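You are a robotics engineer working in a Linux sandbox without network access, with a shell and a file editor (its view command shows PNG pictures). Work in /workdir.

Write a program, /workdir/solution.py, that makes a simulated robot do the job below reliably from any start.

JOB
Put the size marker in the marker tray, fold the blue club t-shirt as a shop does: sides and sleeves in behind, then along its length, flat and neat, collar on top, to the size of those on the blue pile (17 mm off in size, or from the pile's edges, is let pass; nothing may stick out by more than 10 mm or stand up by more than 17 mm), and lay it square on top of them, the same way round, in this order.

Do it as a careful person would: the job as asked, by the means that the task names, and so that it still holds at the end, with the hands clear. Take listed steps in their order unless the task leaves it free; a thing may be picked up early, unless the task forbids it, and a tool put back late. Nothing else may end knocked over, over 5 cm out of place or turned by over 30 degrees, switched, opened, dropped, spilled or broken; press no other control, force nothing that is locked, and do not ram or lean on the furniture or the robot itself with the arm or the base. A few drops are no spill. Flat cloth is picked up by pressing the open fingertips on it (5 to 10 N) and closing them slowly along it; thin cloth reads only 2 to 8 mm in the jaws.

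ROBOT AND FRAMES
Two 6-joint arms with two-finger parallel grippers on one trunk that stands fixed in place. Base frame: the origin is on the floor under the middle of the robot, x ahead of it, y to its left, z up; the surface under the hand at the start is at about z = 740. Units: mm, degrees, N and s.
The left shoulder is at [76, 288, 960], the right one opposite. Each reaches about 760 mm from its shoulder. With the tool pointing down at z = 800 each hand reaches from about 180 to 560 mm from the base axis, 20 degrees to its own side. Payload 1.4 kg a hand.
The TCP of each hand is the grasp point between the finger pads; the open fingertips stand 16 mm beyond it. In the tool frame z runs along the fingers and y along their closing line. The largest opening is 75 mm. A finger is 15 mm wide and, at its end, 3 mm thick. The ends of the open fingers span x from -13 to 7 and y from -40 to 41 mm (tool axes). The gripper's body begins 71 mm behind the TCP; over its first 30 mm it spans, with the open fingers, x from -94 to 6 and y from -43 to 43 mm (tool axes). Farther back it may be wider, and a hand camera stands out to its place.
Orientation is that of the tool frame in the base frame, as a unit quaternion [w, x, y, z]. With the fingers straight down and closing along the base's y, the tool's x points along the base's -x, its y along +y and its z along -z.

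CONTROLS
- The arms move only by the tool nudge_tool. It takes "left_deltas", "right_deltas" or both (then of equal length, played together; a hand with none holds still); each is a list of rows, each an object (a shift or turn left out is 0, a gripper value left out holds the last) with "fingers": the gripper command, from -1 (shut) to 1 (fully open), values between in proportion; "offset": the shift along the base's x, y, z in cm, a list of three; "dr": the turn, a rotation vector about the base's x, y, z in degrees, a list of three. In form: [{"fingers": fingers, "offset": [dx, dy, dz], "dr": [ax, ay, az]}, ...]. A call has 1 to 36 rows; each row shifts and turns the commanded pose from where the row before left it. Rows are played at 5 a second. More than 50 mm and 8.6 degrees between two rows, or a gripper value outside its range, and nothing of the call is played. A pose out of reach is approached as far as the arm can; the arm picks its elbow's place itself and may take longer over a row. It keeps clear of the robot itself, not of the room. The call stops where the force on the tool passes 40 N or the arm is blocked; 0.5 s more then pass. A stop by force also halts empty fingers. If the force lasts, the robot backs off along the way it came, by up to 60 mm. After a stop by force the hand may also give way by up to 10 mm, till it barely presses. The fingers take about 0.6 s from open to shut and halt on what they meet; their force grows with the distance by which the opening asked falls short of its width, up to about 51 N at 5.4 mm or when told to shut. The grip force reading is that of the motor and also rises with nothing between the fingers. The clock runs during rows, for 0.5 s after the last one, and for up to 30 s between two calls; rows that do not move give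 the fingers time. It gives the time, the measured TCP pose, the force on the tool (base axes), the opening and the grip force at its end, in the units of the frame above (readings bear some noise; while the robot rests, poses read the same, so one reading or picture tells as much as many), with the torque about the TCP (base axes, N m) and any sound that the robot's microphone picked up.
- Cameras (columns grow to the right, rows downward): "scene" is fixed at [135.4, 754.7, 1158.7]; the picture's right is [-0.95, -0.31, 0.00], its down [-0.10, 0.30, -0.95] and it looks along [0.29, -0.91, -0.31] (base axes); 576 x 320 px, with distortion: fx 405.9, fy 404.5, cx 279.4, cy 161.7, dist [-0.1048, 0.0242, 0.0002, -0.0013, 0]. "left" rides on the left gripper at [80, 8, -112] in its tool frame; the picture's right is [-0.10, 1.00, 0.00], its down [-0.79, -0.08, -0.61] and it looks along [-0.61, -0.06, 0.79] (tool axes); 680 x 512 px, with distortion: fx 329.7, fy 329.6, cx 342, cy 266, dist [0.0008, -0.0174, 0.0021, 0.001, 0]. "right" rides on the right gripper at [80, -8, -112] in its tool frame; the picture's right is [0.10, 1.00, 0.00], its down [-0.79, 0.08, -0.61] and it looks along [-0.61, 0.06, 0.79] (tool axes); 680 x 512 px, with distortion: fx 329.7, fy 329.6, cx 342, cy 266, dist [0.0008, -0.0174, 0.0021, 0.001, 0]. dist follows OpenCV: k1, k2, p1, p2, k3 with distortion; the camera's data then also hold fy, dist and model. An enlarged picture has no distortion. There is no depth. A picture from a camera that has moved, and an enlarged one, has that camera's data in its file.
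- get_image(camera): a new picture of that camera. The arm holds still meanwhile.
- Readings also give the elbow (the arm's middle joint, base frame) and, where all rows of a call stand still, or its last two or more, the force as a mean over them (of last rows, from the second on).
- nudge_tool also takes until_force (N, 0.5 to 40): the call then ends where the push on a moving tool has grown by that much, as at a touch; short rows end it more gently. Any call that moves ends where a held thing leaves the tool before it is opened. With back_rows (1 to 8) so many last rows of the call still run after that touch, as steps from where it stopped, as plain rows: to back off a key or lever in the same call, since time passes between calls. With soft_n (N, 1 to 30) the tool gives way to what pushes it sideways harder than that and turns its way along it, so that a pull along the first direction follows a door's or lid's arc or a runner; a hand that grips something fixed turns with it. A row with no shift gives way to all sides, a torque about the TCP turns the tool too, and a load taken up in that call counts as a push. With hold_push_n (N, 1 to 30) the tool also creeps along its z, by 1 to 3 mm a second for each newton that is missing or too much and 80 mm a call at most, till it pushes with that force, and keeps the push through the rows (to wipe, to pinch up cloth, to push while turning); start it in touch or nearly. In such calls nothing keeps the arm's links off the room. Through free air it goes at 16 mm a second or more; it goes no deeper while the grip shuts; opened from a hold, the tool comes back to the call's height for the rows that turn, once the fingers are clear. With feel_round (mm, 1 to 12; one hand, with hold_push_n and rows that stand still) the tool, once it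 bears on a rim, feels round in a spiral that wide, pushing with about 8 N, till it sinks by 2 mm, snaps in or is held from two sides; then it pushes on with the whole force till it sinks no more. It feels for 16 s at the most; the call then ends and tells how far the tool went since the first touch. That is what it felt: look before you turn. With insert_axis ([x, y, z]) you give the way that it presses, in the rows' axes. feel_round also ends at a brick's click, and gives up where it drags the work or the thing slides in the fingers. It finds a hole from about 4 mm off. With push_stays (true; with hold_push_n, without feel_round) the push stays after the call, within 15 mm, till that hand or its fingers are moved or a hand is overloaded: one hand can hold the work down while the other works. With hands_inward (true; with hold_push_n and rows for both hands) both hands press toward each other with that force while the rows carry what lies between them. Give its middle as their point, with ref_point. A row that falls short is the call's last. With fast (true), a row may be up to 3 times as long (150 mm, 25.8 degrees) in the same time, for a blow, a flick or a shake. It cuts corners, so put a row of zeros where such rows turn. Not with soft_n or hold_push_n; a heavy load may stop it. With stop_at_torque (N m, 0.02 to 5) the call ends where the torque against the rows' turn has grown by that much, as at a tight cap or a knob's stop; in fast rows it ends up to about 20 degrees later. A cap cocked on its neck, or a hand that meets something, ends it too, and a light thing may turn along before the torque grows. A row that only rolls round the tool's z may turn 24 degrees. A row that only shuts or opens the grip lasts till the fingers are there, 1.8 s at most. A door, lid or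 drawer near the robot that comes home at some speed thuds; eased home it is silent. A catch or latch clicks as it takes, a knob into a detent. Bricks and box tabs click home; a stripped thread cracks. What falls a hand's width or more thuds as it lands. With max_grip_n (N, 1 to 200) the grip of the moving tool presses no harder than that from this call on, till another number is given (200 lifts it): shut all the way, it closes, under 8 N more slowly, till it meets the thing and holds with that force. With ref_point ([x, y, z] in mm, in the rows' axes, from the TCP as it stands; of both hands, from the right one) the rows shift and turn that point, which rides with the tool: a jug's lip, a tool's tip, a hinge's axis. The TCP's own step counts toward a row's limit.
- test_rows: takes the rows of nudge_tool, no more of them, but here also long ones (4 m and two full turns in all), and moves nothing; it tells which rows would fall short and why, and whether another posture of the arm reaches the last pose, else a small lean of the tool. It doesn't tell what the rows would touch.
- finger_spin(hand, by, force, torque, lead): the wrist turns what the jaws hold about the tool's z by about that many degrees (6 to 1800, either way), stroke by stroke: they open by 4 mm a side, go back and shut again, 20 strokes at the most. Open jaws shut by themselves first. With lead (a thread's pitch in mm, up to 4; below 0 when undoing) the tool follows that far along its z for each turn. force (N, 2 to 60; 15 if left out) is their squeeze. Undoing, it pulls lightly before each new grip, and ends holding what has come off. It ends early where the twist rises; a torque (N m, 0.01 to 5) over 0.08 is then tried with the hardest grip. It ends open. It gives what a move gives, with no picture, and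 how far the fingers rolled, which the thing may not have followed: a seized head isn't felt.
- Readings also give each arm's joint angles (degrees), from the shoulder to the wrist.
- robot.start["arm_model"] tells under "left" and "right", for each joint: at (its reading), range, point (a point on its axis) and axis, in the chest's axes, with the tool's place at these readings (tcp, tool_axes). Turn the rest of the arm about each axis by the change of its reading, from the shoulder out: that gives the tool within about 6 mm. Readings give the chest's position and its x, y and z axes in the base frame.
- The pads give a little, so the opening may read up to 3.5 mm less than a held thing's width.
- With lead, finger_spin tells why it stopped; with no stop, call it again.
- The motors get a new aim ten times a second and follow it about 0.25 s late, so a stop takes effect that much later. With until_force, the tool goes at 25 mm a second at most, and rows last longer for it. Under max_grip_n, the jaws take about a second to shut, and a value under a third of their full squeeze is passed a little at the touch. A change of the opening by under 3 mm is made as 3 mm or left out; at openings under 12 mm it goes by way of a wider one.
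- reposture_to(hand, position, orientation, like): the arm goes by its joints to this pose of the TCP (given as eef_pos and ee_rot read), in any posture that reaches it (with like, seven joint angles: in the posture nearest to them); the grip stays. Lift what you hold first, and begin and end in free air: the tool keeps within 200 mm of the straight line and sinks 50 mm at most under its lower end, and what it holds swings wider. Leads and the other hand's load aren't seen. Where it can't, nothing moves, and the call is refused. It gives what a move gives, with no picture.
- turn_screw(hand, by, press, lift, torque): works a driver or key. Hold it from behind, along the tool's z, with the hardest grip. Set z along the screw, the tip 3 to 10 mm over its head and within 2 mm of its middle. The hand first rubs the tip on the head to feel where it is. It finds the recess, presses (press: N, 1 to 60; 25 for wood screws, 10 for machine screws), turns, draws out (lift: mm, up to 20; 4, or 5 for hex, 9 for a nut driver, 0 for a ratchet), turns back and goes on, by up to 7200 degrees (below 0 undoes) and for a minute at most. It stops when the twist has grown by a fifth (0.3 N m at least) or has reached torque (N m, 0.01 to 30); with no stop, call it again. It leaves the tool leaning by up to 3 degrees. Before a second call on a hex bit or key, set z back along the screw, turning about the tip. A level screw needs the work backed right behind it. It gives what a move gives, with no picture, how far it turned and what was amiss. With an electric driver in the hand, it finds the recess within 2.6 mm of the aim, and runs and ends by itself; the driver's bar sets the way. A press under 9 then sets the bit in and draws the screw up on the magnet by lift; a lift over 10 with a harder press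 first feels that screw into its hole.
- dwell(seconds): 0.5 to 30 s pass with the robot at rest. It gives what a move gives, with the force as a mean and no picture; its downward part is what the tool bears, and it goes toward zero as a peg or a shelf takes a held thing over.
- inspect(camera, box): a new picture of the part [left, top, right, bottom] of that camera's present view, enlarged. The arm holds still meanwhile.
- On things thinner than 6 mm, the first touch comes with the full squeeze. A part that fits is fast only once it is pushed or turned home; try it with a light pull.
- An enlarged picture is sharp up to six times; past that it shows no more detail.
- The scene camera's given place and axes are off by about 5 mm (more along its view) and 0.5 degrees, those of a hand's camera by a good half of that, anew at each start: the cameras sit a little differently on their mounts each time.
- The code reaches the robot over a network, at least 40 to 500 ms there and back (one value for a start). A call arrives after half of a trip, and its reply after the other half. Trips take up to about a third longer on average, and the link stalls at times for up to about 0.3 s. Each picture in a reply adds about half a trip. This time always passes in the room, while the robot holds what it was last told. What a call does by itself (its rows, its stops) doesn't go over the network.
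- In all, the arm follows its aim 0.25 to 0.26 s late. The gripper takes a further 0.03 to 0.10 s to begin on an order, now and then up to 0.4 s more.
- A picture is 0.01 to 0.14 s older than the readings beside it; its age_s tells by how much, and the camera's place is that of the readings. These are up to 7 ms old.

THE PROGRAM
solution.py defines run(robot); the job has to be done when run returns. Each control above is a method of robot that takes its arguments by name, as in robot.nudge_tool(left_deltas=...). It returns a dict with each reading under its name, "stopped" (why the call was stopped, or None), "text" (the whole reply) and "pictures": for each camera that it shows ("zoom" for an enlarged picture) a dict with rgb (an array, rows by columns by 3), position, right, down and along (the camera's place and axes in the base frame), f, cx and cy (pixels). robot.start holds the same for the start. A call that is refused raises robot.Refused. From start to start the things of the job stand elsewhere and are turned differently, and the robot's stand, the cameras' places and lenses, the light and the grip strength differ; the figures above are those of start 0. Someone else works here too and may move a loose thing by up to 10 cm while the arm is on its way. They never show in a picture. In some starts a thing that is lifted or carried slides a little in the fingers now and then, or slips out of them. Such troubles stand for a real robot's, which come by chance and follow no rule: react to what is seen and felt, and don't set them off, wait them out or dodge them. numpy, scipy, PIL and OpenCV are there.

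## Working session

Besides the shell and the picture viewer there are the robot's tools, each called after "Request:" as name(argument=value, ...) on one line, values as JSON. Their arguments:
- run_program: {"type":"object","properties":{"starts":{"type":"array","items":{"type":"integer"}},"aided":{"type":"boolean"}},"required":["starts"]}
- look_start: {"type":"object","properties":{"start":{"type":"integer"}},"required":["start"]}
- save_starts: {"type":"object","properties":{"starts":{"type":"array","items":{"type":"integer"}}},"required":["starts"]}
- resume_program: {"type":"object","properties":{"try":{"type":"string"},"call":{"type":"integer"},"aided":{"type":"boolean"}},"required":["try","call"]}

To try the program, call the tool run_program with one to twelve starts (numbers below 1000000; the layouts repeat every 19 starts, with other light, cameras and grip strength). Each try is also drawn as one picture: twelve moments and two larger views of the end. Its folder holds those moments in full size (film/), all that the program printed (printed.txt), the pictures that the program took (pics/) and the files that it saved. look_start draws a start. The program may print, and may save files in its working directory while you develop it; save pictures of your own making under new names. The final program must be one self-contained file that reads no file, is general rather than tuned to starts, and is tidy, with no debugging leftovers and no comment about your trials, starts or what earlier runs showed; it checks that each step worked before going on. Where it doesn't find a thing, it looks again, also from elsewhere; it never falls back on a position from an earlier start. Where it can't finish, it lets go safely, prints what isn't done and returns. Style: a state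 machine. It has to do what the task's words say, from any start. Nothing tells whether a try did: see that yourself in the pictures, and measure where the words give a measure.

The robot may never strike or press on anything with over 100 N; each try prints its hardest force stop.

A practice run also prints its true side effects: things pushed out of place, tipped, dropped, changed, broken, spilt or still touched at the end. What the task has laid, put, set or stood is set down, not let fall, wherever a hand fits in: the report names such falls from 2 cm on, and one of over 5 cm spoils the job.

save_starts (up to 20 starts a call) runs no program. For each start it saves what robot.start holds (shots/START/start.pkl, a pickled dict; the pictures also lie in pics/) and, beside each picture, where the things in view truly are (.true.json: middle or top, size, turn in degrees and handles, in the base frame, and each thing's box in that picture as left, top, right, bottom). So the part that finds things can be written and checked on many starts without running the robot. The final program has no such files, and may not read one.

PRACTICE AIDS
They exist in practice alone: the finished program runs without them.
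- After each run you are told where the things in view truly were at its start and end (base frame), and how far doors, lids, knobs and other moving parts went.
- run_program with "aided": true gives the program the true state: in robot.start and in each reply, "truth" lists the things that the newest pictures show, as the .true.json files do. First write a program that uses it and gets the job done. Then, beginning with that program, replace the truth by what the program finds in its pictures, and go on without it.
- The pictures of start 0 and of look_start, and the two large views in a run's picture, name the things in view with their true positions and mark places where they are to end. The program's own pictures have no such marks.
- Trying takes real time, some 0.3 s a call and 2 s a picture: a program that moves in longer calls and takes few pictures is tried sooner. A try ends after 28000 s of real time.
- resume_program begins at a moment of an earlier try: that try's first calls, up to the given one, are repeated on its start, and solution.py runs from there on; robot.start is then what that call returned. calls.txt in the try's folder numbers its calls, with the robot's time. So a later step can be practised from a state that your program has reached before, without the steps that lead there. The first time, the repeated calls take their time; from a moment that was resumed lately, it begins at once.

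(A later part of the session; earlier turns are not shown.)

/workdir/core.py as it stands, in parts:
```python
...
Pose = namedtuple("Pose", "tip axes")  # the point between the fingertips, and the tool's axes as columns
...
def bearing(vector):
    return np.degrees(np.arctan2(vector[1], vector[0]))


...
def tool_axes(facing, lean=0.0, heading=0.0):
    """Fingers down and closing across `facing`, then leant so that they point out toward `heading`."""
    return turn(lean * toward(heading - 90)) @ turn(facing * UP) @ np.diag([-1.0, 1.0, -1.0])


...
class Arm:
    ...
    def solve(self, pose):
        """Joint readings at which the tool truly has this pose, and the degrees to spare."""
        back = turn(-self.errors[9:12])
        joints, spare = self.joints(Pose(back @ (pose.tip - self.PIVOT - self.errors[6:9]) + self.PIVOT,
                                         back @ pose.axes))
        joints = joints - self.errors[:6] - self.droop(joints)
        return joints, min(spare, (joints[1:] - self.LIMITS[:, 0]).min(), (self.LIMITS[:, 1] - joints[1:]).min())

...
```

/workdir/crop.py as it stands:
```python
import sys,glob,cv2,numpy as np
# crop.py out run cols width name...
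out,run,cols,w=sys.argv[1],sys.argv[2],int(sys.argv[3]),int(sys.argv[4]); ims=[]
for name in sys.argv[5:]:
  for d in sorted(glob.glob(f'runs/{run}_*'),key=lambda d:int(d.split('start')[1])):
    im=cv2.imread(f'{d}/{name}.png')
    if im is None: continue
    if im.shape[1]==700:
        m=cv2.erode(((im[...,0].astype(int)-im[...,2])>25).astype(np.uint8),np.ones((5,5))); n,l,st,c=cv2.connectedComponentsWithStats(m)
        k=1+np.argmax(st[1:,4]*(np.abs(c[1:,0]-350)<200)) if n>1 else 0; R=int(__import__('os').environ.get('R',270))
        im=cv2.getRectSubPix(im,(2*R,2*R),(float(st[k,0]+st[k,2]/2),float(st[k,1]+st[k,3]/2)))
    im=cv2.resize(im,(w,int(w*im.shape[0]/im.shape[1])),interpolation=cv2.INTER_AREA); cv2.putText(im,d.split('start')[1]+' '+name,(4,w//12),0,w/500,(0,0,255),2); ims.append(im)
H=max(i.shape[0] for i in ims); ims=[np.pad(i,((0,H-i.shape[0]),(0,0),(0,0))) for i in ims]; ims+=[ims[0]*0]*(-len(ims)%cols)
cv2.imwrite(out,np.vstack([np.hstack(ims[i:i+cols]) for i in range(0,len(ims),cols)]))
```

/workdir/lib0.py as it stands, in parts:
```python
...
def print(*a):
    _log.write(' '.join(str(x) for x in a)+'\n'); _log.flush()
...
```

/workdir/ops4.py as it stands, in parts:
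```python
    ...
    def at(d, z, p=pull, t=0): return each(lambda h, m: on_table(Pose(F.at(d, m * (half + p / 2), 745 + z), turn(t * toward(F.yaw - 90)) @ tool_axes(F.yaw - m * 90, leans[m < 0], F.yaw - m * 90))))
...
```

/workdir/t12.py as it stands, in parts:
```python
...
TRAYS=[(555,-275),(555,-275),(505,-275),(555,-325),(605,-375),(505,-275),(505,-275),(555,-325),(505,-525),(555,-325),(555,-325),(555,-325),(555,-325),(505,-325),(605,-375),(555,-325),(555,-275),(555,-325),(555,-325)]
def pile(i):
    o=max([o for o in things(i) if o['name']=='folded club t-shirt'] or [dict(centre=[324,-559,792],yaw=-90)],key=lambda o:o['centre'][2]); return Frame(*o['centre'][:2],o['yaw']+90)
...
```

View /workdir/tmp/a.png

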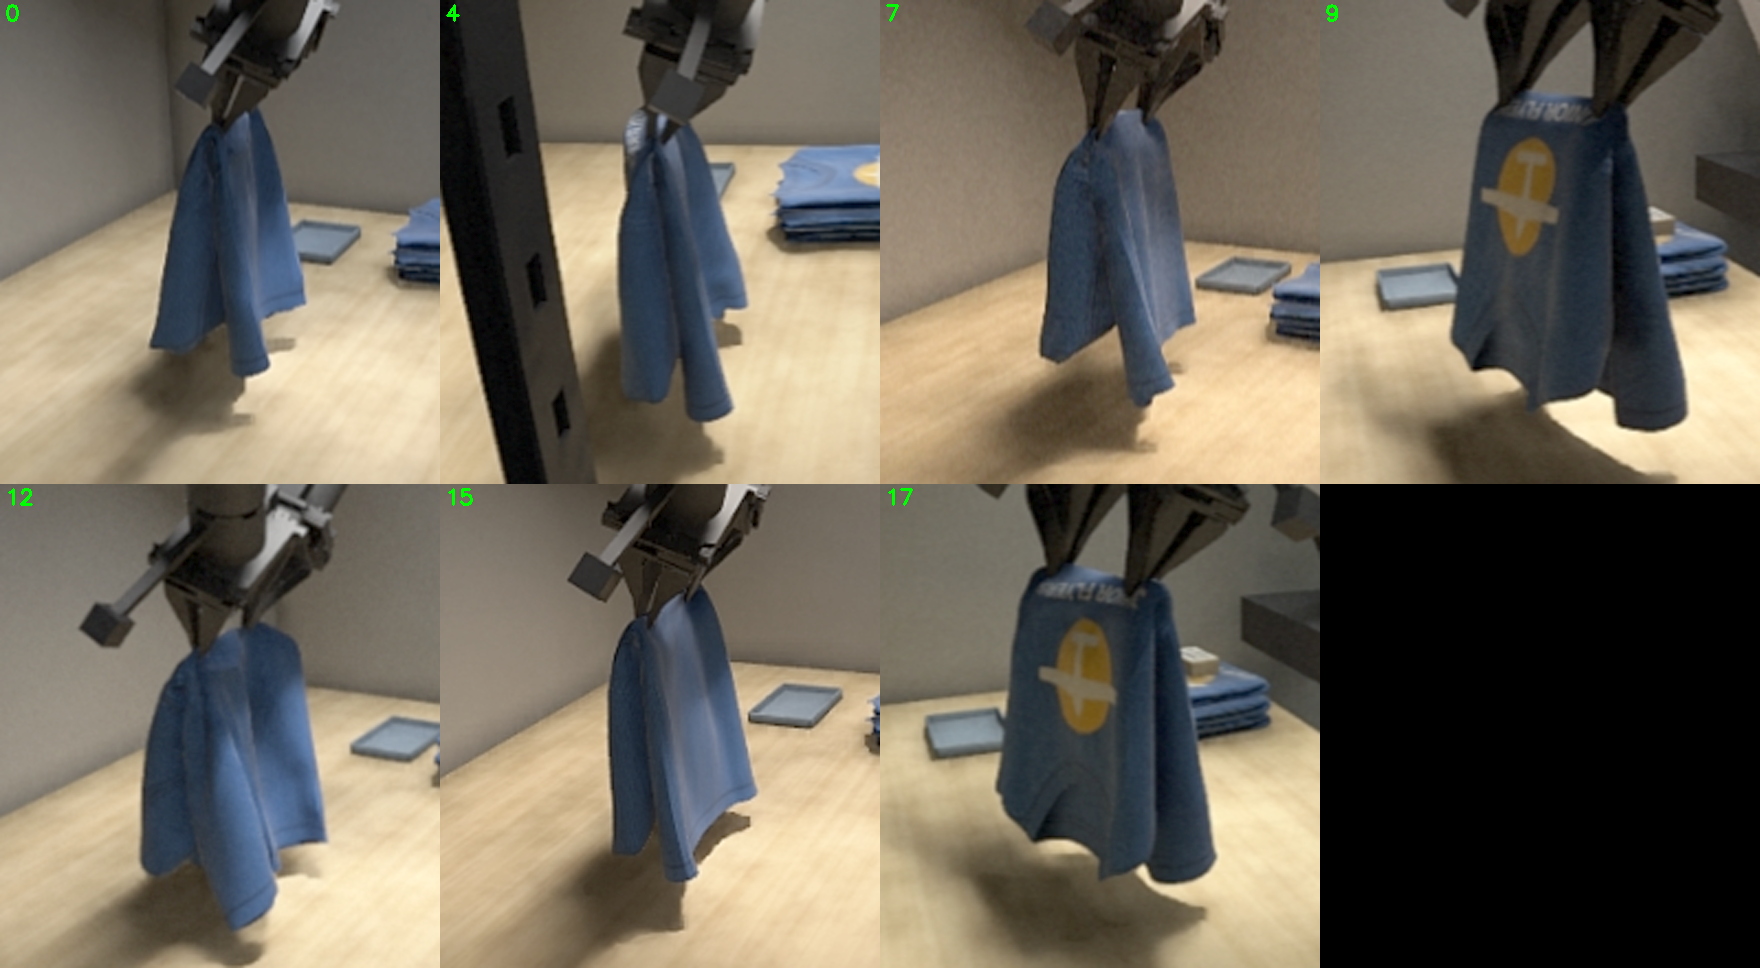

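```bash
cd /workdir && ls -d runs/014* runs/015* | tr '\n' ' '; ls runs/015_start0 runs/014_start0 | tr '\n' ' '; cat e13.py; cat ops3.py | tail -62
```

```text
runs/014_start0 runs/014_start12 runs/014_start15 runs/014_start17 runs/014_start3 runs/014_start4 runs/014_start7 runs/014_start9 runs/015_start0 runs/015_start12 runs/015_start17 runs/015_start18 runs/015_start2 runs/015_start3 runs/015_start4 runs/015_start9 runs/014_start0: calls.txt film film.png log.txt pics printed.txt solution.py v1.png v2.png  runs/015_start0: calls.txt film film.png log.txt pics printed.txt solution.py v1.png v2.png v3.png v4.png v5.png def run(robot):
    V=variant(); rig=begin(robot); S=calibrated(rig); L=layout(S); edge=TRAYS[L][0]-380; left_edge=TRAYS[L][1]+775; A=rig.arms
    T=shirt_truth(truth(robot.start,'blue club t-shirt'))
    def mine(o): return Frame(*S.world(T.local(o['centre'])),o['yaw']+90+S.yaw-T.yaw)
    go(rig,'rest',{h:rest_pose(A[h]) for h in HANDS})
    things=robot.start['truth']; pile=mine(max([o for o in things if o['name']=='folded club t-shirt'],key=lambda o:o['centre'][2]))
    goal=Frame(450,min(max(pile.y+95+290,80),left_edge-270),88)
    slide2(rig,S,goal,{'left':np.array((150,100)),'right':np.array((-170,-110))},40,{'left':-40,'right':-20},4,12,8)
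    sh=find(rig,Shirt(goal._replace(yaw=83),[]),743,'v1')
    rig.mine=lambda p: S.world(T.local(p))
    sh=flip(rig,sh,104,kind=V%3)
    sh=find(rig,sh,747,'v2')
    sh=over(rig,sh,182+12-sh.folds[0][1],skew=sh.folds[0][0]+90,arc=[.75,.55][V%2])
    sh=find(rig,sh,749,'v3'); zoom(rig,sh.frame.at(0,0),90)
    goal=Frame(max(455,edge+235),30,178)
    slide2(rig,sh.frame,goal,{'left':np.array((150,10)),'right':np.array((-110,45))},40,{'left':-130,'right':-112},4,12,5,748)
    sh=find(rig,Shirt(goal._replace(yaw=173),sh.folds),749,'v4')
    sh=roll(rig,sh)
    c,n=true_shirt(rig); log('neck',sh.frame.local(n)); sh=Shirt(sh.frame.moved(*(sh.frame.local(n)-[211,0])),sh.folds)
    sh=find(rig,sh,756,'v5'); F=sh.frame; zoom(rig,F.at(100,0),55)
    bring(rig,sh,pile,**[dict(),dict(w=40),dict(S=172),dict(w=24,out=4)][V%4])
    go(rig,'rest',{'left':rest_pose(A['left'])}); pile_view(rig,pile,'v6')
    F = shirt.frame.moved((SL + SH) / 2, W); span = SL - SH; h = W + 260
    grab(rig, shirt, line_poses(rig, F, span, 743), w)
    l, r = rig.pose('left').tip, rig.pose('right').tip; F = Frame(*((l + r) / 2)[:2], bearing(l - r)); span = np.linalg.norm(l - r)
    def at(x, z, p=pull): return line_poses(rig, Frame(x, F.y, 87 if z > 200 or x > F.x + 80 else F.yaw), span + p, 743 + z)
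    run_ways(rig, 'lift', [at(F.x + 5, 25), at(F.x - 10, 150), at(near + 20, h - 70), at(near, h), at(near, h - 12)], step=step); rig.look('scene')
    first = [[at(near + 30, h - 24), at(near + 130, h - 70)], [at(near + 130, h - 70)], [at(near + 60, h - 34), at(near + 180, h - 90)]][kind]
    run_ways(rig, 'lay', first + [at(far - 110, 135), at(far - 35, 48, pull / 2), at(far, 14, 0)], step=[20, 40, 20][kind])
    rig.robot.tag = 'open'; rig.play(each(lambda h, m: [{'fingers': finger_command(22)}] * 2))
    run_ways(rig, 'off', [at(far + 4, 34, 0), at(far, 80, 0)], step=15)
    return Shirt(Frame(far - W + 28, F.y, 87).moved(-(SL + SH) / 2), [(-90, W - 14)])
def over(rig, shirt, W, w=30, arc=.75, skew=0, sleeve=(104, 247), hem=(-208, 160), step=14):
    F = shirt.frame; spots = {'left': np.array(sleeve, float), 'right': np.array(hem, float)}; n = toward(90 + skew)[:2]
    def at(a, dz=0, more=0):
        out = {}
        for h, m in zip(HANDS, (1, -1)):
            r = spots[h] @ n - W; p = spots[h] - n * (r * (1 - np.cos(np.radians(a))) + more)
            out[h] = pitched(rig.arms[h], F.at(*p, 743 + dz + arc * r * np.sin(np.radians(a)) + 12 * min(a / 60, 1)), tool_axes(F.yaw - 90 - m * 90), F.yaw - 90)
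        return out
    P = grab(rig, shirt, at(0), w)
    run_ways(rig, 'over', [at(a) for a in (20, 45, 70, 95, 120, 145, 165, 180)], step=step); rig.look('scene')
    rig.robot.tag = 'open'; rig.play(each(lambda h, m: [{'fingers': finger_command(22)}] * 2))
    run_ways(rig, 'off', [at(180, 8, 16), at(180, 70, 20)], step=15)
    return Shirt(F, list(shirt.folds) + [(90 + skew, W - 4)])
def vee(rig, F, half, z, leans=(30, 16), least=0):
    return each(lambda h, m: on_table(pitched(rig.arms[h], F.at(0, m * half, z), tool_axes(F.yaw - m * 90, leans[m < 0], F.yaw - m * 90), F.yaw, least)))
def true_shirt(rig):
    rig.look('scene'); o = rig.robot.seen['blue club t-shirt']; return rig.mine(np.array(o['own_corners'])), rig.mine(np.array(o['neck']))
def roll(rig, shirt, w=36, S=200, inset=22, land=200, pull=5, drag=150, h=205):
    (a1, w1), (a2, w2) = shirt.folds[:2]; F = shirt.frame.moved(S, (w2 - w1) / 2, (a1 + a2) / 2 + 180); half = (w1 + w2) / 2 - inset; D = S + land - drag - 12
    def at(d, z, p=pull): return vee(rig, F.moved(d), half + p / 2, 745 + z)
    grab(rig, shirt, at(0, 0, 0), w, 746)
    run_ways(rig, 'lift', [at(10, 25), at(110, 130), at(150, h), at(150 - drag, h)], step=18); rig.look('scene')
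    run_ways(rig, 'lay', [at(D - 150, h - 35), at(D - 50, 80)], step=16); rig.look('left'); rig.look('right')
    hem = F.local(true_shirt(rig)[0][:2]).mean(0); log('hem', hem, D); D = hem[0] - 226 + land
    run_ways(rig, 'lay', [at(D - 12, 40), at(D, 18, 0)], step=12)
    rig.robot.tag = 'open'; rig.play(each(lambda h, m: [{'fingers': finger_command(26)}] * 2))
    run_ways(rig, 'off', [at(D + 18, 28, 0), at(D + 18, 90, 0)], step=15)
    return Shirt(Frame(*F.moved(D - S + 14)[:2], F.yaw), [(90, (w1 + w2) / 2), (-90, (w1 + w2) / 2), (180, 0)])
def held(rig, F, half, z, pitch, vees, kind):
    out = {}
    for h, m in zip(HANDS, (1, -1)):
        best = (-999, None)
        for more in np.arange(0, 60, 3.):
            v, t = vees[m < 0] + more * (m > 0) * .8, pitch + more * (.35 if m > 0 else 1)
            P = Pose(F.at(0, m * half, z), turn(t * toward(F.yaw - 90)) @ tool_axes(F.yaw + (0 if kind == 'side' else m * 90), v, F.yaw - m * 90)); s = rig.arms[h].solve(P)[1]
            best = max(best, (s, P), key=lambda i: i[0])
            if s > 5: break
        out[h] = best[1]
    return out
def bring(rig, shirt, pile, kind='side', w=30, S=183, out=6, pull=4, vees=(20, 14)):
    (a1, w1), (a2, w2), (a3, w3) = shirt.folds; F = shirt.frame.moved(S, (w1 - w2) / 2, (a1 + a2) / 2); half = (w1 + w2) / 2 + out - w / 2; L = S + w3
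    def at(G, d, z, t, v=vees, p=pull): return held(rig, G.moved(d), half + p / 2, z, t, v, kind)
    grab(rig, shirt, at(F, 0, 747, 0, p=0), w, 752); up = (vees[0], 0); end = S - 113
    run_ways(rig, 'lift', [at(F, -5, 780, 5), at(F, -50, 880, 22), at(F, -120, 802 + L + 30, 35)], step=18); rig.look('scene')
    run_ways(rig, 'over', [at(pile, -122, 802 + L + 30, 35, up), at(pile, -122, 802 + L + 8, 35, up)], step=18); rig.look('scene')
    run_ways(rig, 'lay', [at(pile, -95, 802 + L - 6, 35, up), at(pile, -30, 802 + L - 40, 30, up), at(pile, end - 35, 895, 15, up), at(pile, end - 8, 845, 5, up), at(pile, end, 820, 0, up, 0)], step=14); rig.look('scene')
    rig.robot.tag = 'open'; rig.play(each(lambda h, m: [{'fingers': finger_command(24)}] * 2))
    run_ways(rig, 'off', [at(pile, end, 835, 0, up, 16), at(pile, end, 900, 0, up, 24)], step=15)
def stroke(rig, hand, a, b, push=10, w=0):
    A = rig.arms[hand]; f = bearing(a - A.base); P, Q = A.reaching(a, f, 10), A.reaching(b, f, 10)
    go(rig, 'above', {hand: [lifted(P, 90), lifted(P, 45)]}, openings={hand: w}); go(rig, 'near', {hand: P}, step=12)
    rig.robot.tag = 'stroke'; rig.play({hand: [STILL] * 6 + rig.rows_along({hand: [Q]}, 12)[hand]}, hold_push_n=push); go(rig, 'up', {hand: lifted(rig.pose(hand), 70)})
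```

```bash
cd /workdir && R=200 python3 crop.py tmp/a.png 015 4 400 v5 2>&1 | tail -3; for s in 0 2 3 4 9 12 17 18; do echo -n "$s: "; awk '/top_z=/{match($0,/top_z=[0-9]+/); t=substr($0,RSTART+6,3)} /^found/{printf "%s %s  ",$2,t}' runs/015_start$s/log.txt; echo; done; for s in 0 3 4 7 9 12 15 17; do echo -n "$s: "; awk '/top_z=/{match($0,/top_z=[0-9]+/); t=substr($0,RSTART+6,3)} /^found/{printf "%s %s  ",$2,t} END{print t}' runs/014_start$s/log.txt; done
```

```text
[ WARN:0@0.165] global loadsave.cpp:275 findDecoder imread_('runs/015_start9/v5.png'): can't open/read file: check file path/integrity
0: v1 747  v2 771  v3 777  v4 789  v5 791  
2: v1 747  v2 770  v3 779  v4 780  v5 788  
3: v1 747  v2 770  v3 776  v4 776  v5 791  
4: v1 747  v2 769  v3 777  v4 776  v5 780  
9: v1 747  v2 770  v3 772  v4 777  
12: v1 749  v2 770  v3 776  v4 776  v5 797  
17: v1 748  v2 771  v3 774  v4 769  v5 786  
18: v1 748  v2 770  v3 773  v4 772  v5 785  
0: v1 757  v2 764  771
3: v1 747  v2 764  v3 773  v4 770  v5 770  770
4: v1 747  v2 764  765
7: v1 747  v2 766  766
9: v1 747  v2 762  v3 782  v4 781  v5 790  v6 788  788
12: v1 749  v2 765  v3 776  v4 776  v5 784  784
15: v1 747  v2 768  768
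17: v1 769  v2 790  789
```

View /workdir/tmp/a.png

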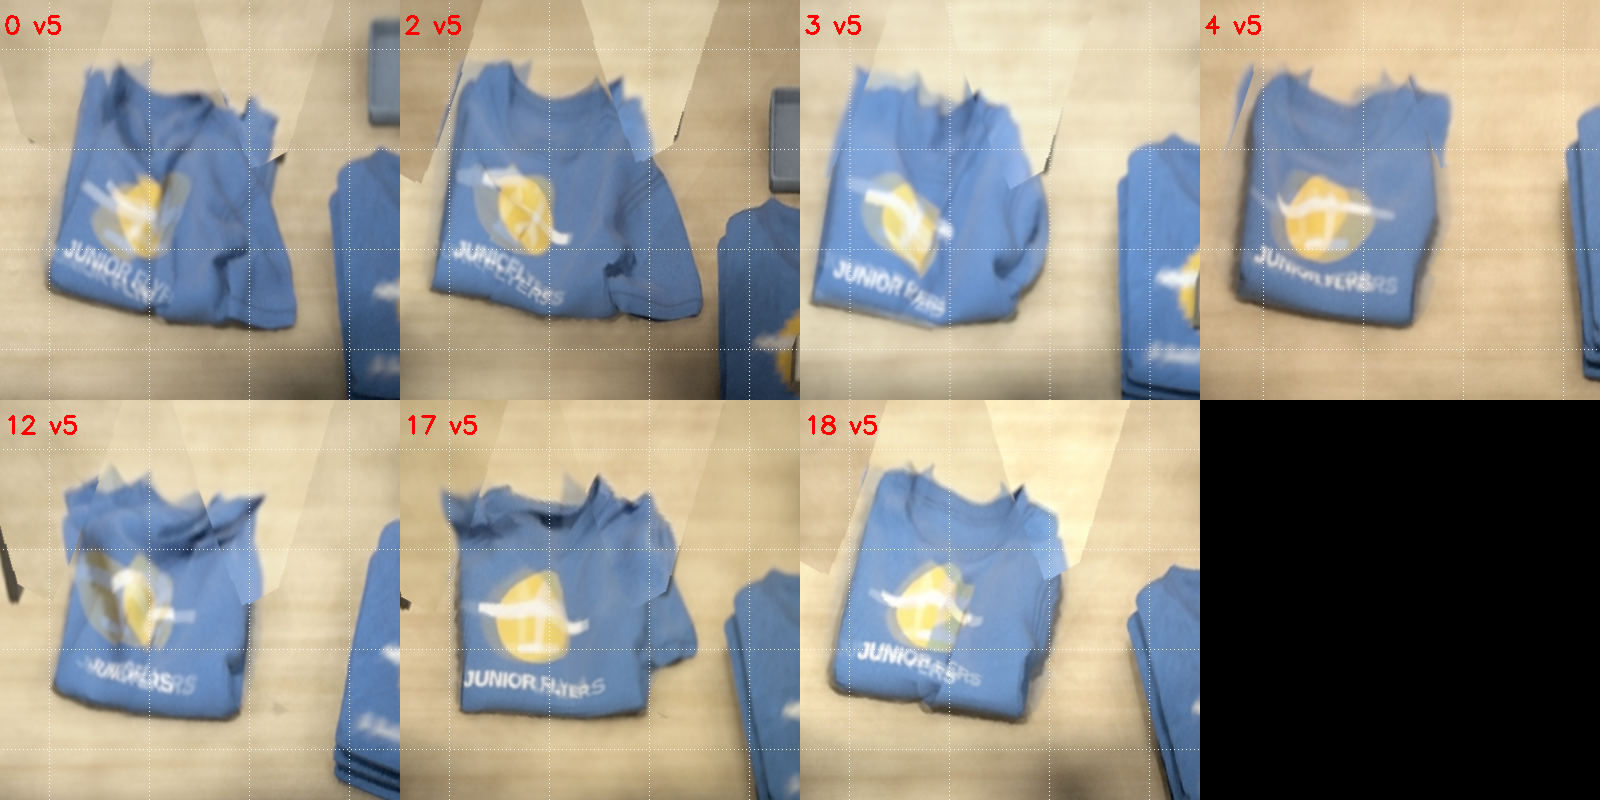

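```bash
cd /workdir && cat t12.py | head -30; sed -n 1,200p core.py | grep -nE "^def |^class |    def " ; sed -n '/^def tool_axes/,/^def blend/p;/^class Arm/,/^def gap_between/p' core.py; sed -n '/^def gap_between/,/^class View/p' core.py
```

```text
exec(open('core.py').read()); import json; np.set_printoptions(precision=0,suppress=True,linewidth=200)
def things(i): return [o for c in ['scene','left','right'] for o in json.load(open(f'shots/{i}/pics/000_{c}.true.json'))['things']]
TRAYS=[(555,-275),(555,-275),(505,-275),(555,-325),(605,-375),(505,-275),(505,-275),(555,-325),(505,-525),(555,-325),(555,-325),(555,-325),(555,-325),(505,-325),(605,-375),(555,-325),(555,-275),(555,-325),(555,-325)]
def pile(i):
    o=max([o for o in things(i) if o['name']=='folded club t-shirt'] or [dict(centre=[324,-559,792],yaw=-90)],key=lambda o:o['centre'][2]); return Frame(*o['centre'][:2],o['yaw']+90)
L,R=Arm((60,300,960)),Arm((60,-300,960))
if __name__=='__main__':
  for i in range(19):
    P=pile(i); wall=TRAYS[i][1]-175; out=[]
    for d,z in ((-110,1010),(-20,950),(75,825)):
        row=[]
        for A,m in ((L,1),(R,-1)):
            best=None
            for pitch in sorted(range(-30,91,10),key=lambda p:abs(p-(0 if z<900 else 30))):
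                for v in sorted(range(-20,71,10),key=abs):
                    Q=Pose(P.at(d,m*82,z),turn(pitch*toward(P.yaw-90))@tool_axes(P.yaw,v,P.yaw-m*90)); s=A.solve(Q)[1]
                    if s>5:
                        B=A.balls(Q)
                        if gap_to_stand(B)>10 and (B[:,1]-B[:,3]).min()>wall+5:
                            c=abs(pitch-(0 if z<900 else 30))+abs(v)*.7
                            if best is None or c<best[0]: best=(c,pitch,v,B)
            row.append(best)
        out.append(' '.join('%3d/%3d'%b[1:3] if b else '  --   ' for b in row)+(' g%3d'%gap_between(row[0][3],row[1][3]) if all(row) else '     '))
    print(i,np.array(P),' | '.join(out))
23:class Trouble(Exception):
33:def cross(a, b):
37:def turn(degrees):
41:def turn_between(first, second):
45:def toward(degrees):
49:def bearing(vector):
53:def wrapped(degrees):
57:def tool_axes(facing, lean=0.0, heading=0.0):
62:def blend(first, second, share):
67:class Frame(namedtuple("Frame", "x y yaw")):
70:    def at(self, along, across, z=CLOTH_Z):
73:    def moved(self, along, across=0.0, yaw=0.0):
76:    def local(self, points):
79:    def world(self, points):
85:class Arm:
100:    def __init__(self, base):
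104:    def chain(self, joints):
118:    def joints(self, pose):
141:    def droop(self, joints):
150:    def placed(self, bent_joints, errors):
154:    def true_pose(self, reading):
158:    def solve(self, pose):
166:    def reading_for(self, pose):
169:    def balls(self, pose):
180:    def reaching(self, tip, facing, least=0.0, heading=None, spare=6.0):
193:def gap_between(first, second):
198:def gap_to_stand(balls):
def tool_axes(facing, lean=0.0, heading=0.0):
    """Fingers down and closing across `facing`, then leant so that they point out toward `heading`."""
    return turn(lean * toward(heading - 90)) @ turn(facing * UP) @ np.diag([-1.0, 1.0, -1.0])


def blend(first, second, share):
class Arm:
    """Kinematics of one arm, with a model of how its true pose differs from its readings."""

    UPPER, FORE, WRIST, HAND, SIDE, ELBOW_BEND = 264.0, 252.24, 74.0, 166.3, 44.0, 13.76
    LIMITS = np.array([(-88, 118), (5, 146), (-88, 88), (2, 178), (-118, 118)])
    SAG, PLAY = np.array([0.04, -0.02, 0.37, 0.65]), np.array([0.0, 0.0, 0.12, 0.15])
    PIVOT = np.array([400.0, 0.0, 800.0])
    # Errors: six joint zeros, shift and turn of the mount, shift and turn of the hand camera.
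    USUAL = np.array([0, 0, 0, 0, 0, 0, 4, 0, 4, 0, -1.1, 0, 0, 0, 0, 0, 0, 0.0])
    SPREAD = np.array([0.4, 0.7, 1, 4, 2.5, 3, 12, 5, 5, 0.35, 0.5, 0.35, 2.8, 2, 4, 0.3, 0.3, 0.2])
    # Balls that cover the gripper and its camera: x, y, z in the tool frame, radius.
    BALLS = np.array([(80, 0, -112, 20), (40, 0, -125, 12), (-8, 28, -82, 20), (-8, -28, -82, 20),
                      (-80, 28, -86, 18), (-80, -28, -86, 18), (-44, 28, -86, 18), (-44, -28, -86, 18),
                      (-80, 0, -86, 18), (-45, 0, -50, 22), (-18, 0, -25, 18), (-3, 0, 6, 10)], float)

    def __init__(self, base):
        self.base = np.array(base, float)
        self.errors = self.USUAL.copy()

    def chain(self, joints):
        """Shoulder, elbow, both wrist points, the arm plane's normal, the wrist's yaw axis and the tool's pose."""
        swing, shoulder, elbow, pitch, yaw, roll = np.radians(joints)
        out = np.array([np.cos(swing), np.sin(swing), 0.0])
        normal = cross(UP, out)
        upper, fore, link = (np.sin(a) * out + np.cos(a) * UP for a in (
            shoulder, shoulder + np.pi - elbow - np.radians(self.ELBOW_BEND), shoulder + np.pi - elbow + pitch))
        points = self.base + np.cumsum([20 * out, self.UPPER * upper, self.FORE * fore, self.WRIST * link], axis=0)
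        pivot = cross(normal, link)
        z = np.sin(yaw) * link - np.cos(yaw) * normal
        x = np.cos(roll) * pivot + np.sin(roll) * cross(z, pivot)
        axes = np.array([x, cross(z, x), z]).T
        return points, normal, pivot, Pose(points[3] + self.HAND * z + self.SIDE * x + axes @ TIP, axes)

    def joints(self, pose):
        """Joint angles for a pose as read, and the degrees to spare at the tightest joint."""
        x, _, z = pose.axes.T
        wrist = pose.tip - pose.axes @ TIP - self.HAND * z - self.SIDE * x - self.base
        swing = np.arctan2(wrist[1], wrist[0])
        out = np.array([np.cos(swing), np.sin(swing), 0.0])
        normal = cross(UP, out)
        dip = np.arctan2(-z[2], z @ out)
        link = np.cos(dip) * out - np.sin(dip) * UP
        radius, height = (wrist - self.WRIST * link) @ out - 20, wrist[2] - self.WRIST * link[2]
        wanted = np.hypot(radius, height)
        span = np.clip(wanted, 30, self.UPPER + self.FORE - 0.01)
        elbow = np.degrees(np.arccos((self.UPPER ** 2 + self.FORE ** 2 - span ** 2) / (2 * self.UPPER * self.FORE)))
        shoulder = np.degrees(np.arctan2(radius, height)
                              - np.arccos((self.UPPER ** 2 + span ** 2 - self.FORE ** 2) / (2 * self.UPPER * span)))
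        elbow -= self.ELBOW_BEND
        pivot = cross(normal, link)
        joints = np.array([np.degrees(swing), shoulder, elbow, np.degrees(dip) - shoulder + elbow - 90,
                           90 + np.degrees(np.arcsin(np.clip(z @ normal, -1, 1))),
                           np.degrees(np.arctan2(cross(pivot, x) @ z, pivot @ x))])
        spare = np.minimum(joints[1:] - self.LIMITS[:, 0], self.LIMITS[:, 1] - joints[1:]).min()
        return joints, spare - abs(wanted - span)

    def droop(self, joints):
        """Degrees by which the joints give under the arm's own weight."""
        points, normal, pivot, pose = self.chain(joints)
        centres = np.vstack([(points[:3] + points[1:]) / 2, points[3] + 50 * pose.axes[:, 2]])
        weights = np.array([1.4, 1.0, 0.47, 1.2]) * 9.81e-3
        torques = np.array([cross(weights[i:] @ (centres[i:] - points[i]), -UP) @ axis
                            for i, axis in enumerate((normal, -normal, normal, -pivot))])
        return np.r_[0, self.SAG * torques + self.PLAY * np.tanh(torques / 0.1), 0]

    def placed(self, bent_joints, errors):
        pose, mount = self.chain(bent_joints + errors[:6])[3], turn(errors[9:12])
        return Pose(mount @ (pose.tip - self.PIVOT) + self.PIVOT + errors[6:9], mount @ pose.axes)

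    def true_pose(self, reading):
        joints = self.joints(reading)[0]
        return self.placed(joints + self.droop(joints), self.errors)

    def solve(self, pose):
        """Joint readings at which the tool truly has this pose, and the degrees to spare."""
        back = turn(-self.errors[9:12])
        joints, spare = self.joints(Pose(back @ (pose.tip - self.PIVOT - self.errors[6:9]) + self.PIVOT,
                                         back @ pose.axes))
        joints = joints - self.errors[:6] - self.droop(joints)
        return joints, min(spare, (joints[1:] - self.LIMITS[:, 0]).min(), (self.LIMITS[:, 1] - joints[1:]).min())

    def reading_for(self, pose):
        return self.chain(self.solve(pose)[0])[3]

    def balls(self, pose):
        """Balls (x, y, z, radius) that cover the whole arm."""
        joints = self.joints(pose)[0]
        (shoulder, elbow, knuckle, wrist), _, pivot, _ = self.chain(joints)
        slope = np.radians(joints[1] - joints[2] + 90)
        crank = elbow + 60 * (np.sin(slope) * toward(joints[0]) + np.cos(slope) * UP)
        links = [(shoulder, elbow, 42, 7), (elbow, crank, 50, 2), (crank, knuckle, 38, 7), (knuckle, wrist, 42, 2),
                 (wrist + 45 * pivot, wrist + 70 * pivot, 42, 2), (wrist, wrist + 70 * pose.axes[:, 2], 34, 3)]
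        hand = np.c_[pose.tip + (self.BALLS[:, :3] - TIP) @ pose.axes.T, self.BALLS[:, 3]]
        return np.vstack([np.c_[np.linspace(a, b, n), np.full(n, radius)] for a, b, radius, n in links] + [hand])

    def reaching(self, tip, facing, least=0.0, heading=None, spare=6.0):
        """The most upright pose with the fingertips at `tip` that the arm can take."""
        heading = bearing(tip - self.base) if heading is None else heading
        poses = (Pose(np.array(tip, float), tool_axes(facing, lean, heading)) for lean in np.arange(least, 91, 2.0))
        best = (-np.inf, None)
        for pose in poses:
            margin = self.solve(pose)[1]
            if margin >= spare:
                return pose
            best = max(best, (margin, pose), key=lambda item: item[0])
        return best[1]


def gap_between(first, second):
def gap_between(first, second):
    distances = np.linalg.norm(first[:, None, :3] - second[None, :, :3], axis=2)
    return (distances - first[:, None, 3] - second[None, :, 3]).min()


def gap_to_stand(balls):
    """Clearance from the shelf that carries the arms."""
    outside = np.maximum(np.c_[balls[7:, 0] - 170, np.abs(balls[7:, 1]) - 440, balls[7:, 2] - 850], 0)
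    return (np.linalg.norm(outside, axis=1) - balls[7:, 3]).min()


# ---------------------------------------------------------------- pictures

class View:
```

```bash
cd /workdir && cat devkit.py; sed -n 1,22p ops3.py; sed -n '/^class Rig/,/    def calibrate/p' core.py
```

```text
# ---------------------------------------------------------------- dev only
import time, pickle, os
np.set_printoptions(precision=1, suppress=True, linewidth=200)
_log = open('log.txt', 'a')
def log(*a):
    _log.write(' '.join(str(x) for x in a) + '\n'); _log.flush()
def truth(r, name):
    return ([o for o in r.get('truth') or [] if o['name'] == name] + [None])[0]
def shirt_truth(sh):
    c=np.array(sh['own_corners'])[:,:2]; v=(c[0]-c[1])+(c[3]-c[2]); return Frame(*c.mean(0),bearing(v)-90).moved(226-173.5)
class Spy:
    def __init__(s, r): s.r = r; s.start = r.start; s.Refused = r.Refused; s.n = 0; s.m = ''; s.tag = ''; s.rig=None; s.seen={}
    def __getattr__(s, k):
        def f(**kw):
            t = time.time(); r = getattr(s.r, k)(**kw); s.n += 1
            for o in r.get('truth') or []: s.seen[o['name']]=o
            if 'left_eef_pos' in r:
                msg = f"{s.n} [{s.tag}] t={r['time_s']} rt={time.time()-t:.0f} {(r['stopped'] or '')[:70]}"
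                old=s.rig.state; s.rig.state=r
                for h in HANDS:
                    if h + '_deltas' in kw: msg += f" | {h[0]} {s.rig.pose(h).tip} F{np.round(r[h+'_ft_force']).astype(int)} w{r[h+'_gripper_width']} g{r[h+'_grip_force']}"
                s.rig.state=old
                log(msg)
                for l in r['text'].split('\n'):
                    if not (l.startswith(('left_', 'right_', 'chest', 'time_s', 'stopped in')) or 'allow a turn' in l or 'stops so far' in l): log('     !', l[:170])
            o = truth(r, 'blue club t-shirt')
            if o:
                m = '   truth ' + ' '.join(f"{k}={np.array(v).astype(int).tolist() if k!='lies_open' else v}" for k, v in o.items() if k not in ('name', 'corners', 'box'))
                if m != s.m: log(m)
                s.m = m
            return r
        return f
def begin(robot):
    spy = Spy(robot); rig = Rig(spy); spy.rig = rig
    if 'left_eef_pos' not in robot.start: rig.state = spy.dwell(seconds=0.5)
    return rig
def key(rig):
    p = rig.robot.r.get_image(camera='scene')['pictures']['scene']
    return '/workdir/tmp/state_%d_%d_%d.pkl' % tuple(int(round(x * 10)) for x in p['position'])
def calibrated(rig):
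    k = rig.key = key(rig)
    if os.path.exists(k):
        d = pickle.load(open(k, 'rb')); shirt = Frame(*d['shirt']).moved(226)
        for h in HANDS: rig.arms[h].errors = d[h]
    else:
        shirt, views = survey(rig)
        pickle.dump(dict(shirt=tuple(shirt.moved(-226)), **{h: rig.arms[h].errors for h in HANDS}), open(k, 'wb'))
    for h in HANDS: log(h, rig.arms[h].errors)
    o = truth(rig.robot.start, 'blue club t-shirt')
    log('shirt', np.array(shirt), o and np.array(shirt) - shirt_truth(o))
    return shirt
def check(rig, ways, n=5):
    at = {h: rig.pose(h) for h in HANDS}; m = [999] * 4
    ways = {h: w if isinstance(w, list) else [w] for h, w in ways.items()}
    for goals in zip(*ways.values()):
        goals = {**at, **dict(zip(ways, goals))}
        for t in np.arange(1, n + 1) / n:
            P = {h: blend(at[h], goals[h], t) for h in HANDS}; B = {h: rig.arms[h].balls(P[h]) for h in HANDS}
            m = np.minimum(m, [rig.arms[h].solve(P[h])[1] for h in HANDS] + [gap_between(*B.values()), min(gap_to_stand(b) for b in B.values())])
        at = goals
    return m
def go(rig, tag, ways, **kw):
    rig.robot.tag = tag; m = check(rig, ways)
    if (m < [2, 2, 25, 15]).any(): log('   tight', tag, m)
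    return rig.move(ways, **kw)
def plan_view(views, frame=Frame(0, 0, 0), xr=(150, 850), yr=(-500, 500), z=746, s=1.0):
    G = grid_on(frame, np.arange(xr[1], xr[0], -s), np.arange(yr[1], yr[0], -s), z); out = np.zeros(G.shape, np.float32); W = np.zeros(G.shape[:2], np.float32) + 1e-9
    for v in views:
        d = v.centre - G; w = (d[..., 2] / np.linalg.norm(d, axis=2)) ** 12 * v.sample(cv2.erode(v.clear, np.ones((3, 3)), borderValue=0).astype(np.float32), G)
        out += v.sample(v.rgb, G) * w[..., None]; W += w
    im = (255 * (out / W[..., None] / 255) ** .7).astype(np.uint8)
    for x in range(-1000, 1000, 100):
        if xr[0] < x <= xr[1]: r = int((xr[1] - x) / s); im[r, ::4] = 255; cv2.putText(im, str(x), (2, r - 2), 0, 0.4, (255, 0, 0), 1)
        if yr[0] < x <= yr[1]: c = int((yr[1] - x) / s); im[::4, c] = 255; cv2.putText(im, str(x), (c + 2, 12), 0, 0.4, (255, 0, 0), 1)
    return im
def overview(rig, middle, name=None, apart=125, facing=22):
    ways = {h: watch_pose(rig.arms[h], np.array([middle[0], middle[1] + m * (apart-55), 745.]), -m * facing) for h, m in zip(HANDS, (1, -1))}
    go(rig, 'look', ways, openings={h: 75 for h in HANDS})
    views = [rig.look(h) for h in HANDS]
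    if name: cv2.imwrite(name + '.png', plan_view(views, xr=(150, 750), yr=(int(middle[1]) - 350, int(middle[1]) + 350))[..., ::-1])
    return views
HEMS=[(273,130),(199,141),(180,131),(254,152),(284,60),(198,173),(248,86),(246,115),(208,-145),(270,134),(236,49),(261,35),(295,79),(220,49),(302,13),(279,53),(246,162),(242,65),(240,80)]
TRAYS=[(555,-275),(555,-275),(505,-275),(555,-325),(605,-375),(505,-275),(505,-275),(555,-325),(505,-525),(555,-325),(555,-325),(555,-325),(555,-325),(505,-325),(605,-375),(555,-325),(555,-275),(555,-325),(555,-325)]
def layout(shirt):
    shirt=shirt.moved(-226)
    return int(np.argmin([np.hypot(shirt.x-x,shirt.y-y) for x,y in HEMS]))
def lifted(pose, dz): return Pose(pose.tip + dz * UP, pose.axes)
def on_table(pose): return lifted(pose, 6 * abs(pose.axes[2, 0]))
def zoom(rig, p, half=60):
    v = rig.sv = getattr(rig, 'sv', None) or rig.look('scene'); u = v.project(np.array([p]))[0]
    x, y = np.clip(u[0], half, 576 - half), np.clip(u[1], half * .56, 320 - half * .56)
    rig.robot.inspect(camera='scene', box=[int(x - half), int(y - half * .55), int(x + half), int(y + half * .55)])
def each(f): return {h: f(h, m) for h, m in zip(HANDS, (1, -1))}
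def run_ways(rig, tag, ws, **kw): return go(rig, tag, {h: [w[h] for w in ws] for h in ws[0]}, **kw)
def descend(rig, poses, widths, last=3):
    run_ways(rig, 'above', [{h: lifted(p, z) for h, p in poses.items()} for z in (70, 24)], openings=widths)
    go(rig, 'near', {h: lifted(p, last) for h, p in poses.items()}, step=12)
    log('    aim', *[(poses[h].tip, rig.pose(h).tip - poses[h].tip) for h in poses])
STILL = {'offset': [0, 0, 0]}
def pinch(rig, widths, push=7, n=4, wait=6, axis=False):
    rows = {h: [STILL] * wait + [{'fingers': finger_command(w)} for w in np.linspace(widths[h], 0, n + 1)[1:]] for h in widths}
    rig.robot.tag = f'pinch {widths} push{push} n{n} wait{wait}'
    rig.play(rows, hold_push_n=push, **({'insert_axis': [0, 0, -1]} if axis else {}))
def variant():
    for k in range(100):
        try: os.close(os.open('/workdir/tmp/claim_%d' % k, os.O_CREAT | os.O_EXCL)); log('VARIANT', k); return k
        except FileExistsError: pass
def pitched(arm, tip, axes, heading, least=0, spare=6):
    best = (-999, None)
    for t in np.arange(least, 70, 3):
        P = Pose(np.array(tip, float), turn(t * toward(heading - 90)) @ axes); s = arm.solve(P)[1]
        if s > spare: return P
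        best = max(best, (s, P), key=lambda i: i[0])
    return best[1]
def nip(rig, widths, push=7):
    pinch(rig, widths, push, 3, 6)
    if rig.state['stopped']: rig.robot.tag='reclose'; rig.play({h: [{'fingers': -1}] for h in widths})
def grab(rig, shirt, P, w, z=743, push=7, least=1.3):
    W = {h: w for h in P}
    for k in range(2):
        aim(rig, shirt, P, W, z); nip(rig, W, push)
        if min(rig.opening(h) for h in P) > least: return True
        log('MISSED'); go(rig, 'letgo', {h: [lifted(rig.pose(h), z) for z in (6, 10, 14, 30)] for h in P}, openings=W)
    raise Trouble('missed')
def flip(rig, shirt, W, w=36, near=242, far=622, pull=8, SL=186, SH=-214, step=22, kind=0):
    F = shirt.frame.moved((SL + SH) / 2, W); span = SL - SH; h = W + 260
    grab(rig, shirt, line_poses(rig, F, span, 743), w)
    l, r = rig.pose('left').tip, rig.pose('right').tip; F = Frame(*((l + r) / 2)[:2], bearing(l - r)); span = np.linalg.norm(l - r)
    def at(x, z, p=pull): return line_poses(rig, Frame(x, F.y, 87 if z > 200 or x > F.x + 80 else F.yaw), span + p, 743 + z)
class Rig:
    """Moves the hands to true poses and takes pictures with true camera poses."""

    def __init__(self, robot):
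        self.robot, self.state = robot, robot.start
        self.arms = {"left": Arm((60, 300, 960)), "right": Arm((60, -300, 960))}

    def reading(self, hand):
        w, x, y, z = self.state[hand + "_ee_rot"]
        axes = Rotation.from_quat([x, y, z, w]).as_matrix()
        return Pose(np.array(self.state[hand + "_eef_pos"], float) + axes @ TIP, axes)

    def pose(self, hand):
        return self.arms[hand].true_pose(self.reading(hand))

    def opening(self, hand):
        return self.state[hand + "_gripper_width"]

    def play(self, rows, **options):
        """Plays rows for one or both hands; tells whether they all ran."""
        for first in range(0, len(next(iter(rows.values()))), 36):
            self.state = self.robot.nudge_tool(
                **{hand + "_deltas": rows[hand][first:first + 36] for hand in rows}, **options)
            if self.state["stopped"]:
                return False
        return True

    def rows_along(self, ways, step):
        """Rows that take each hand through its list of true poses, side by side."""
        rows = {hand: [] for hand in ways}
        at = {hand: self.pose(hand) for hand in ways}
        read = {hand: self.reading(hand) for hand in ways}
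        for goals in zip(*ways.values()):
            goals = dict(zip(ways, goals))
            count = int(max(max(np.linalg.norm(goals[hand].tip - at[hand].tip) / step,
                                np.linalg.norm(turn_between(at[hand].axes, goals[hand].axes)) / 7)
                            for hand in ways)) + 1
            for hand in ways:
                for share in np.arange(1, count + 1) / count:
                    then = self.arms[hand].reading_for(blend(at[hand], goals[hand], share))
                    shift = (then.tip - then.axes @ TIP) - (read[hand].tip - read[hand].axes @ TIP)
                    twist = turn_between(read[hand].axes, then.axes)
                    cut = min(1.0, 49 / (np.linalg.norm(shift) + 1e-9), 8.5 / (np.linalg.norm(twist) + 1e-9))
                    rows[hand].append({"offset": list(cut * shift / 10), "dr": list(cut * twist)})
                    read[hand] = blend(read[hand], then, cut)
            at = goals
        return rows

    def move(self, ways, step=40.0, openings=None, **options):
        ways = {hand: way if isinstance(way, list) else [way] for hand, way in ways.items()}
        rows = self.rows_along(ways, step)
        for hand, opening in (openings or {}).items():
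            rows[hand][0]["fingers"] = finger_command(opening)
        return self.play(rows, **options)

    def settle(self, goals, within=1.5):
        for _ in range(3):
            off = {hand: goal for hand, goal in goals.items() if np.linalg.norm(goal.tip - self.pose(hand).tip) > within}
            if not off:
                return
            self.move(off)

    def look(self, camera):
        picture = self.robot.get_image(camera=camera)["pictures"][camera]
        return View(picture) if camera == "scene" else self.hand_view(camera, picture)

    def hand_view(self, hand, picture):
        reading, arm = self.reading(hand), self.arms[hand]
        view = View(picture, [reading.tip + (hull - TIP) @ reading.axes.T for hull in gripper_hulls(self.opening(hand))])
        joints = arm.joints(reading)[0]
        view.hand, view.joints = hand, joints + arm.droop(joints)
        view.mount = reading.axes.T @ (view.centre - reading.tip), reading.axes.T @ view.axes
        view.centre, view.axes = self.camera(view, arm.errors)
        return view

    def camera(self, view, errors):
        pose = self.arms[view.hand].placed(view.joints, errors)
        return pose.tip + pose.axes @ (view.mount[0] + errors[12:15]), pose.axes @ turn(errors[15:18]) @ view.mount[1]

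    def calibrate(self, sightings, shirt):
```

```bash
cd /workdir && cat > t13.py <<'E'
exec(open('t12.py').read().split("if __name__")[0])
def best(A,P,d,t,z,m,wall):
    for tilt in range(0,95,5):
        for dh in (0,-20,20,-40,40):
            for fo in (0,20,-20,40,-40):
                tip=P.at(d,t,z); Q=Pose(tip,tool_axes(P.yaw-m*90+fo,tilt,bearing(tip-A.base)+dh))
                if A.solve(Q)[1]>3: return '%2d/%3d'%(tilt,fo)
    return '  --  '
for i in range(19):
    P=pile(i); wall=TRAYS[i][1]-175
    print('%2d'%i,np.array(P),'|',' '.join(best(L,P,d,50,z,1,wall) for d,z in ((100,1020),(100,1100),(100,1140),(100,920),(0,830),(-100,820))),'|',' '.join(best(R,P,d,-50,z,-1,wall) for d,z in ((100,1020),(100,1100),(100,1140),(0,830),(-100,820))))
E
python3 t13.py
```

```text
 0 [ 330. -278.    2.] | 50/-20 60/-20 65/-40 40/-40 25/-20 20/  0 | 10/  0 20/ 20 30/  0  0/  0  0/  0
 1 [ 347. -270.   14.] | 45/-40 55/-40 65/  0 35/-40 25/-40 25/  0 | 10/  0 25/  0 30/  0  0/  0  0/  0
 2 [ 299. -260.   -2.] | 45/-20 55/-40 60/-40 35/-20 20/-20 10/-40 |  5/  0 20/  0 30/  0  0/  0  0/  0
 3 [ 337. -256.   -2.] | 50/-20 60/-20 65/-20 40/-20 20/-40 10/-40 | 10/  0 20/ 20 30/  0  0/  0  0/  0
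 4 [ 373. -299.    3.] | 60/-20 70/-20 75/-20 50/-20 35/  0 25/-40 | 10/  0 25/  0 30/  0  0/  0  0/  0
 5 [ 300. -297.    3.] | 50/-20 60/-20 65/-40 40/-40 25/-40 20/-40 |  5/  0 20/  0 30/  0  0/  0  0/  0
 6 [ 301. -289.   -7.] | 50/-40 60/-40 65/-40 40/-40 25/-20 15/-20 |  5/  0 20/  0 30/  0  0/  0  0/  0
 7 [ 340. -211.   -5.] | 40/-40 50/-40 60/-20 30/-40 10/-40  0/-40 | 10/  0 20/ 20 30/  0  0/  0  0/  0
 8 [ 324. -559.    0.] |   --     --     --     --     --     --   | 15/-20 25/-20 35/-20  0/-20  0/-40
 9 [ 342. -259.    5.] | 45/-40 55/-40 65/-20 35/-40 20/-40 15/-40 | 10/  0 20/ 20 30/  0  0/  0  0/  0
10 [ 348. -297.   -6.] | 55/-40 65/-40 75/-20 50/-20 30/-40 20/-20 | 10/  0 20/ 20 30/  0  0/  0  0/  0
11 [ 345. -302.   10.] | 55/-20 65/  0 70/-20 45/-20 30/-40 30/  0 | 10/  0 25/  0 30/  0  0/  0  0/  0
12 [ 346. -291.  -15.] | 60/-20 70/-20 75/-20 50/-40 30/-20 15/-20 | 10/  0 20/ 20 30/  0  0/  0  0/  0
13 [ 296. -257.    0.] | 45/-20 55/-20 60/-20 35/-20 20/  0 10/-40 |  5/  0 20/  0 30/  0  0/  0  0/  0
14 [ 393. -393.   -6.] |   --     --     --     --   55/-40 45/-20 | 15/  0 25/  0 30/  0  0/  0  0/  0
15 [ 327. -315.    2.] | 55/-40 65/-40 70/-40 45/-40 30/-40 25/-40 | 10/  0 20/  0 30/  0  0/  0  0/  0
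16 [ 319. -234.    0.] | 40/-40 50/-40 60/-20 30/-40 15/-40  5/-40 |  5/ 20 20/ 20 30/  0  0/  0  0/  0
17 [ 334. -285.    8.] | 50/-20 60/-20 65/-40 40/-40 25/-40 25/  0 | 10/  0 20/  0 30/  0  0/  0  0/  0
18 [ 346. -286.   12.] | 50/-40 60/-40 65/-40 40/-40 30/  0 25/-20 | 10/  0 25/  0 30/  0  0/  0  0/  0
```

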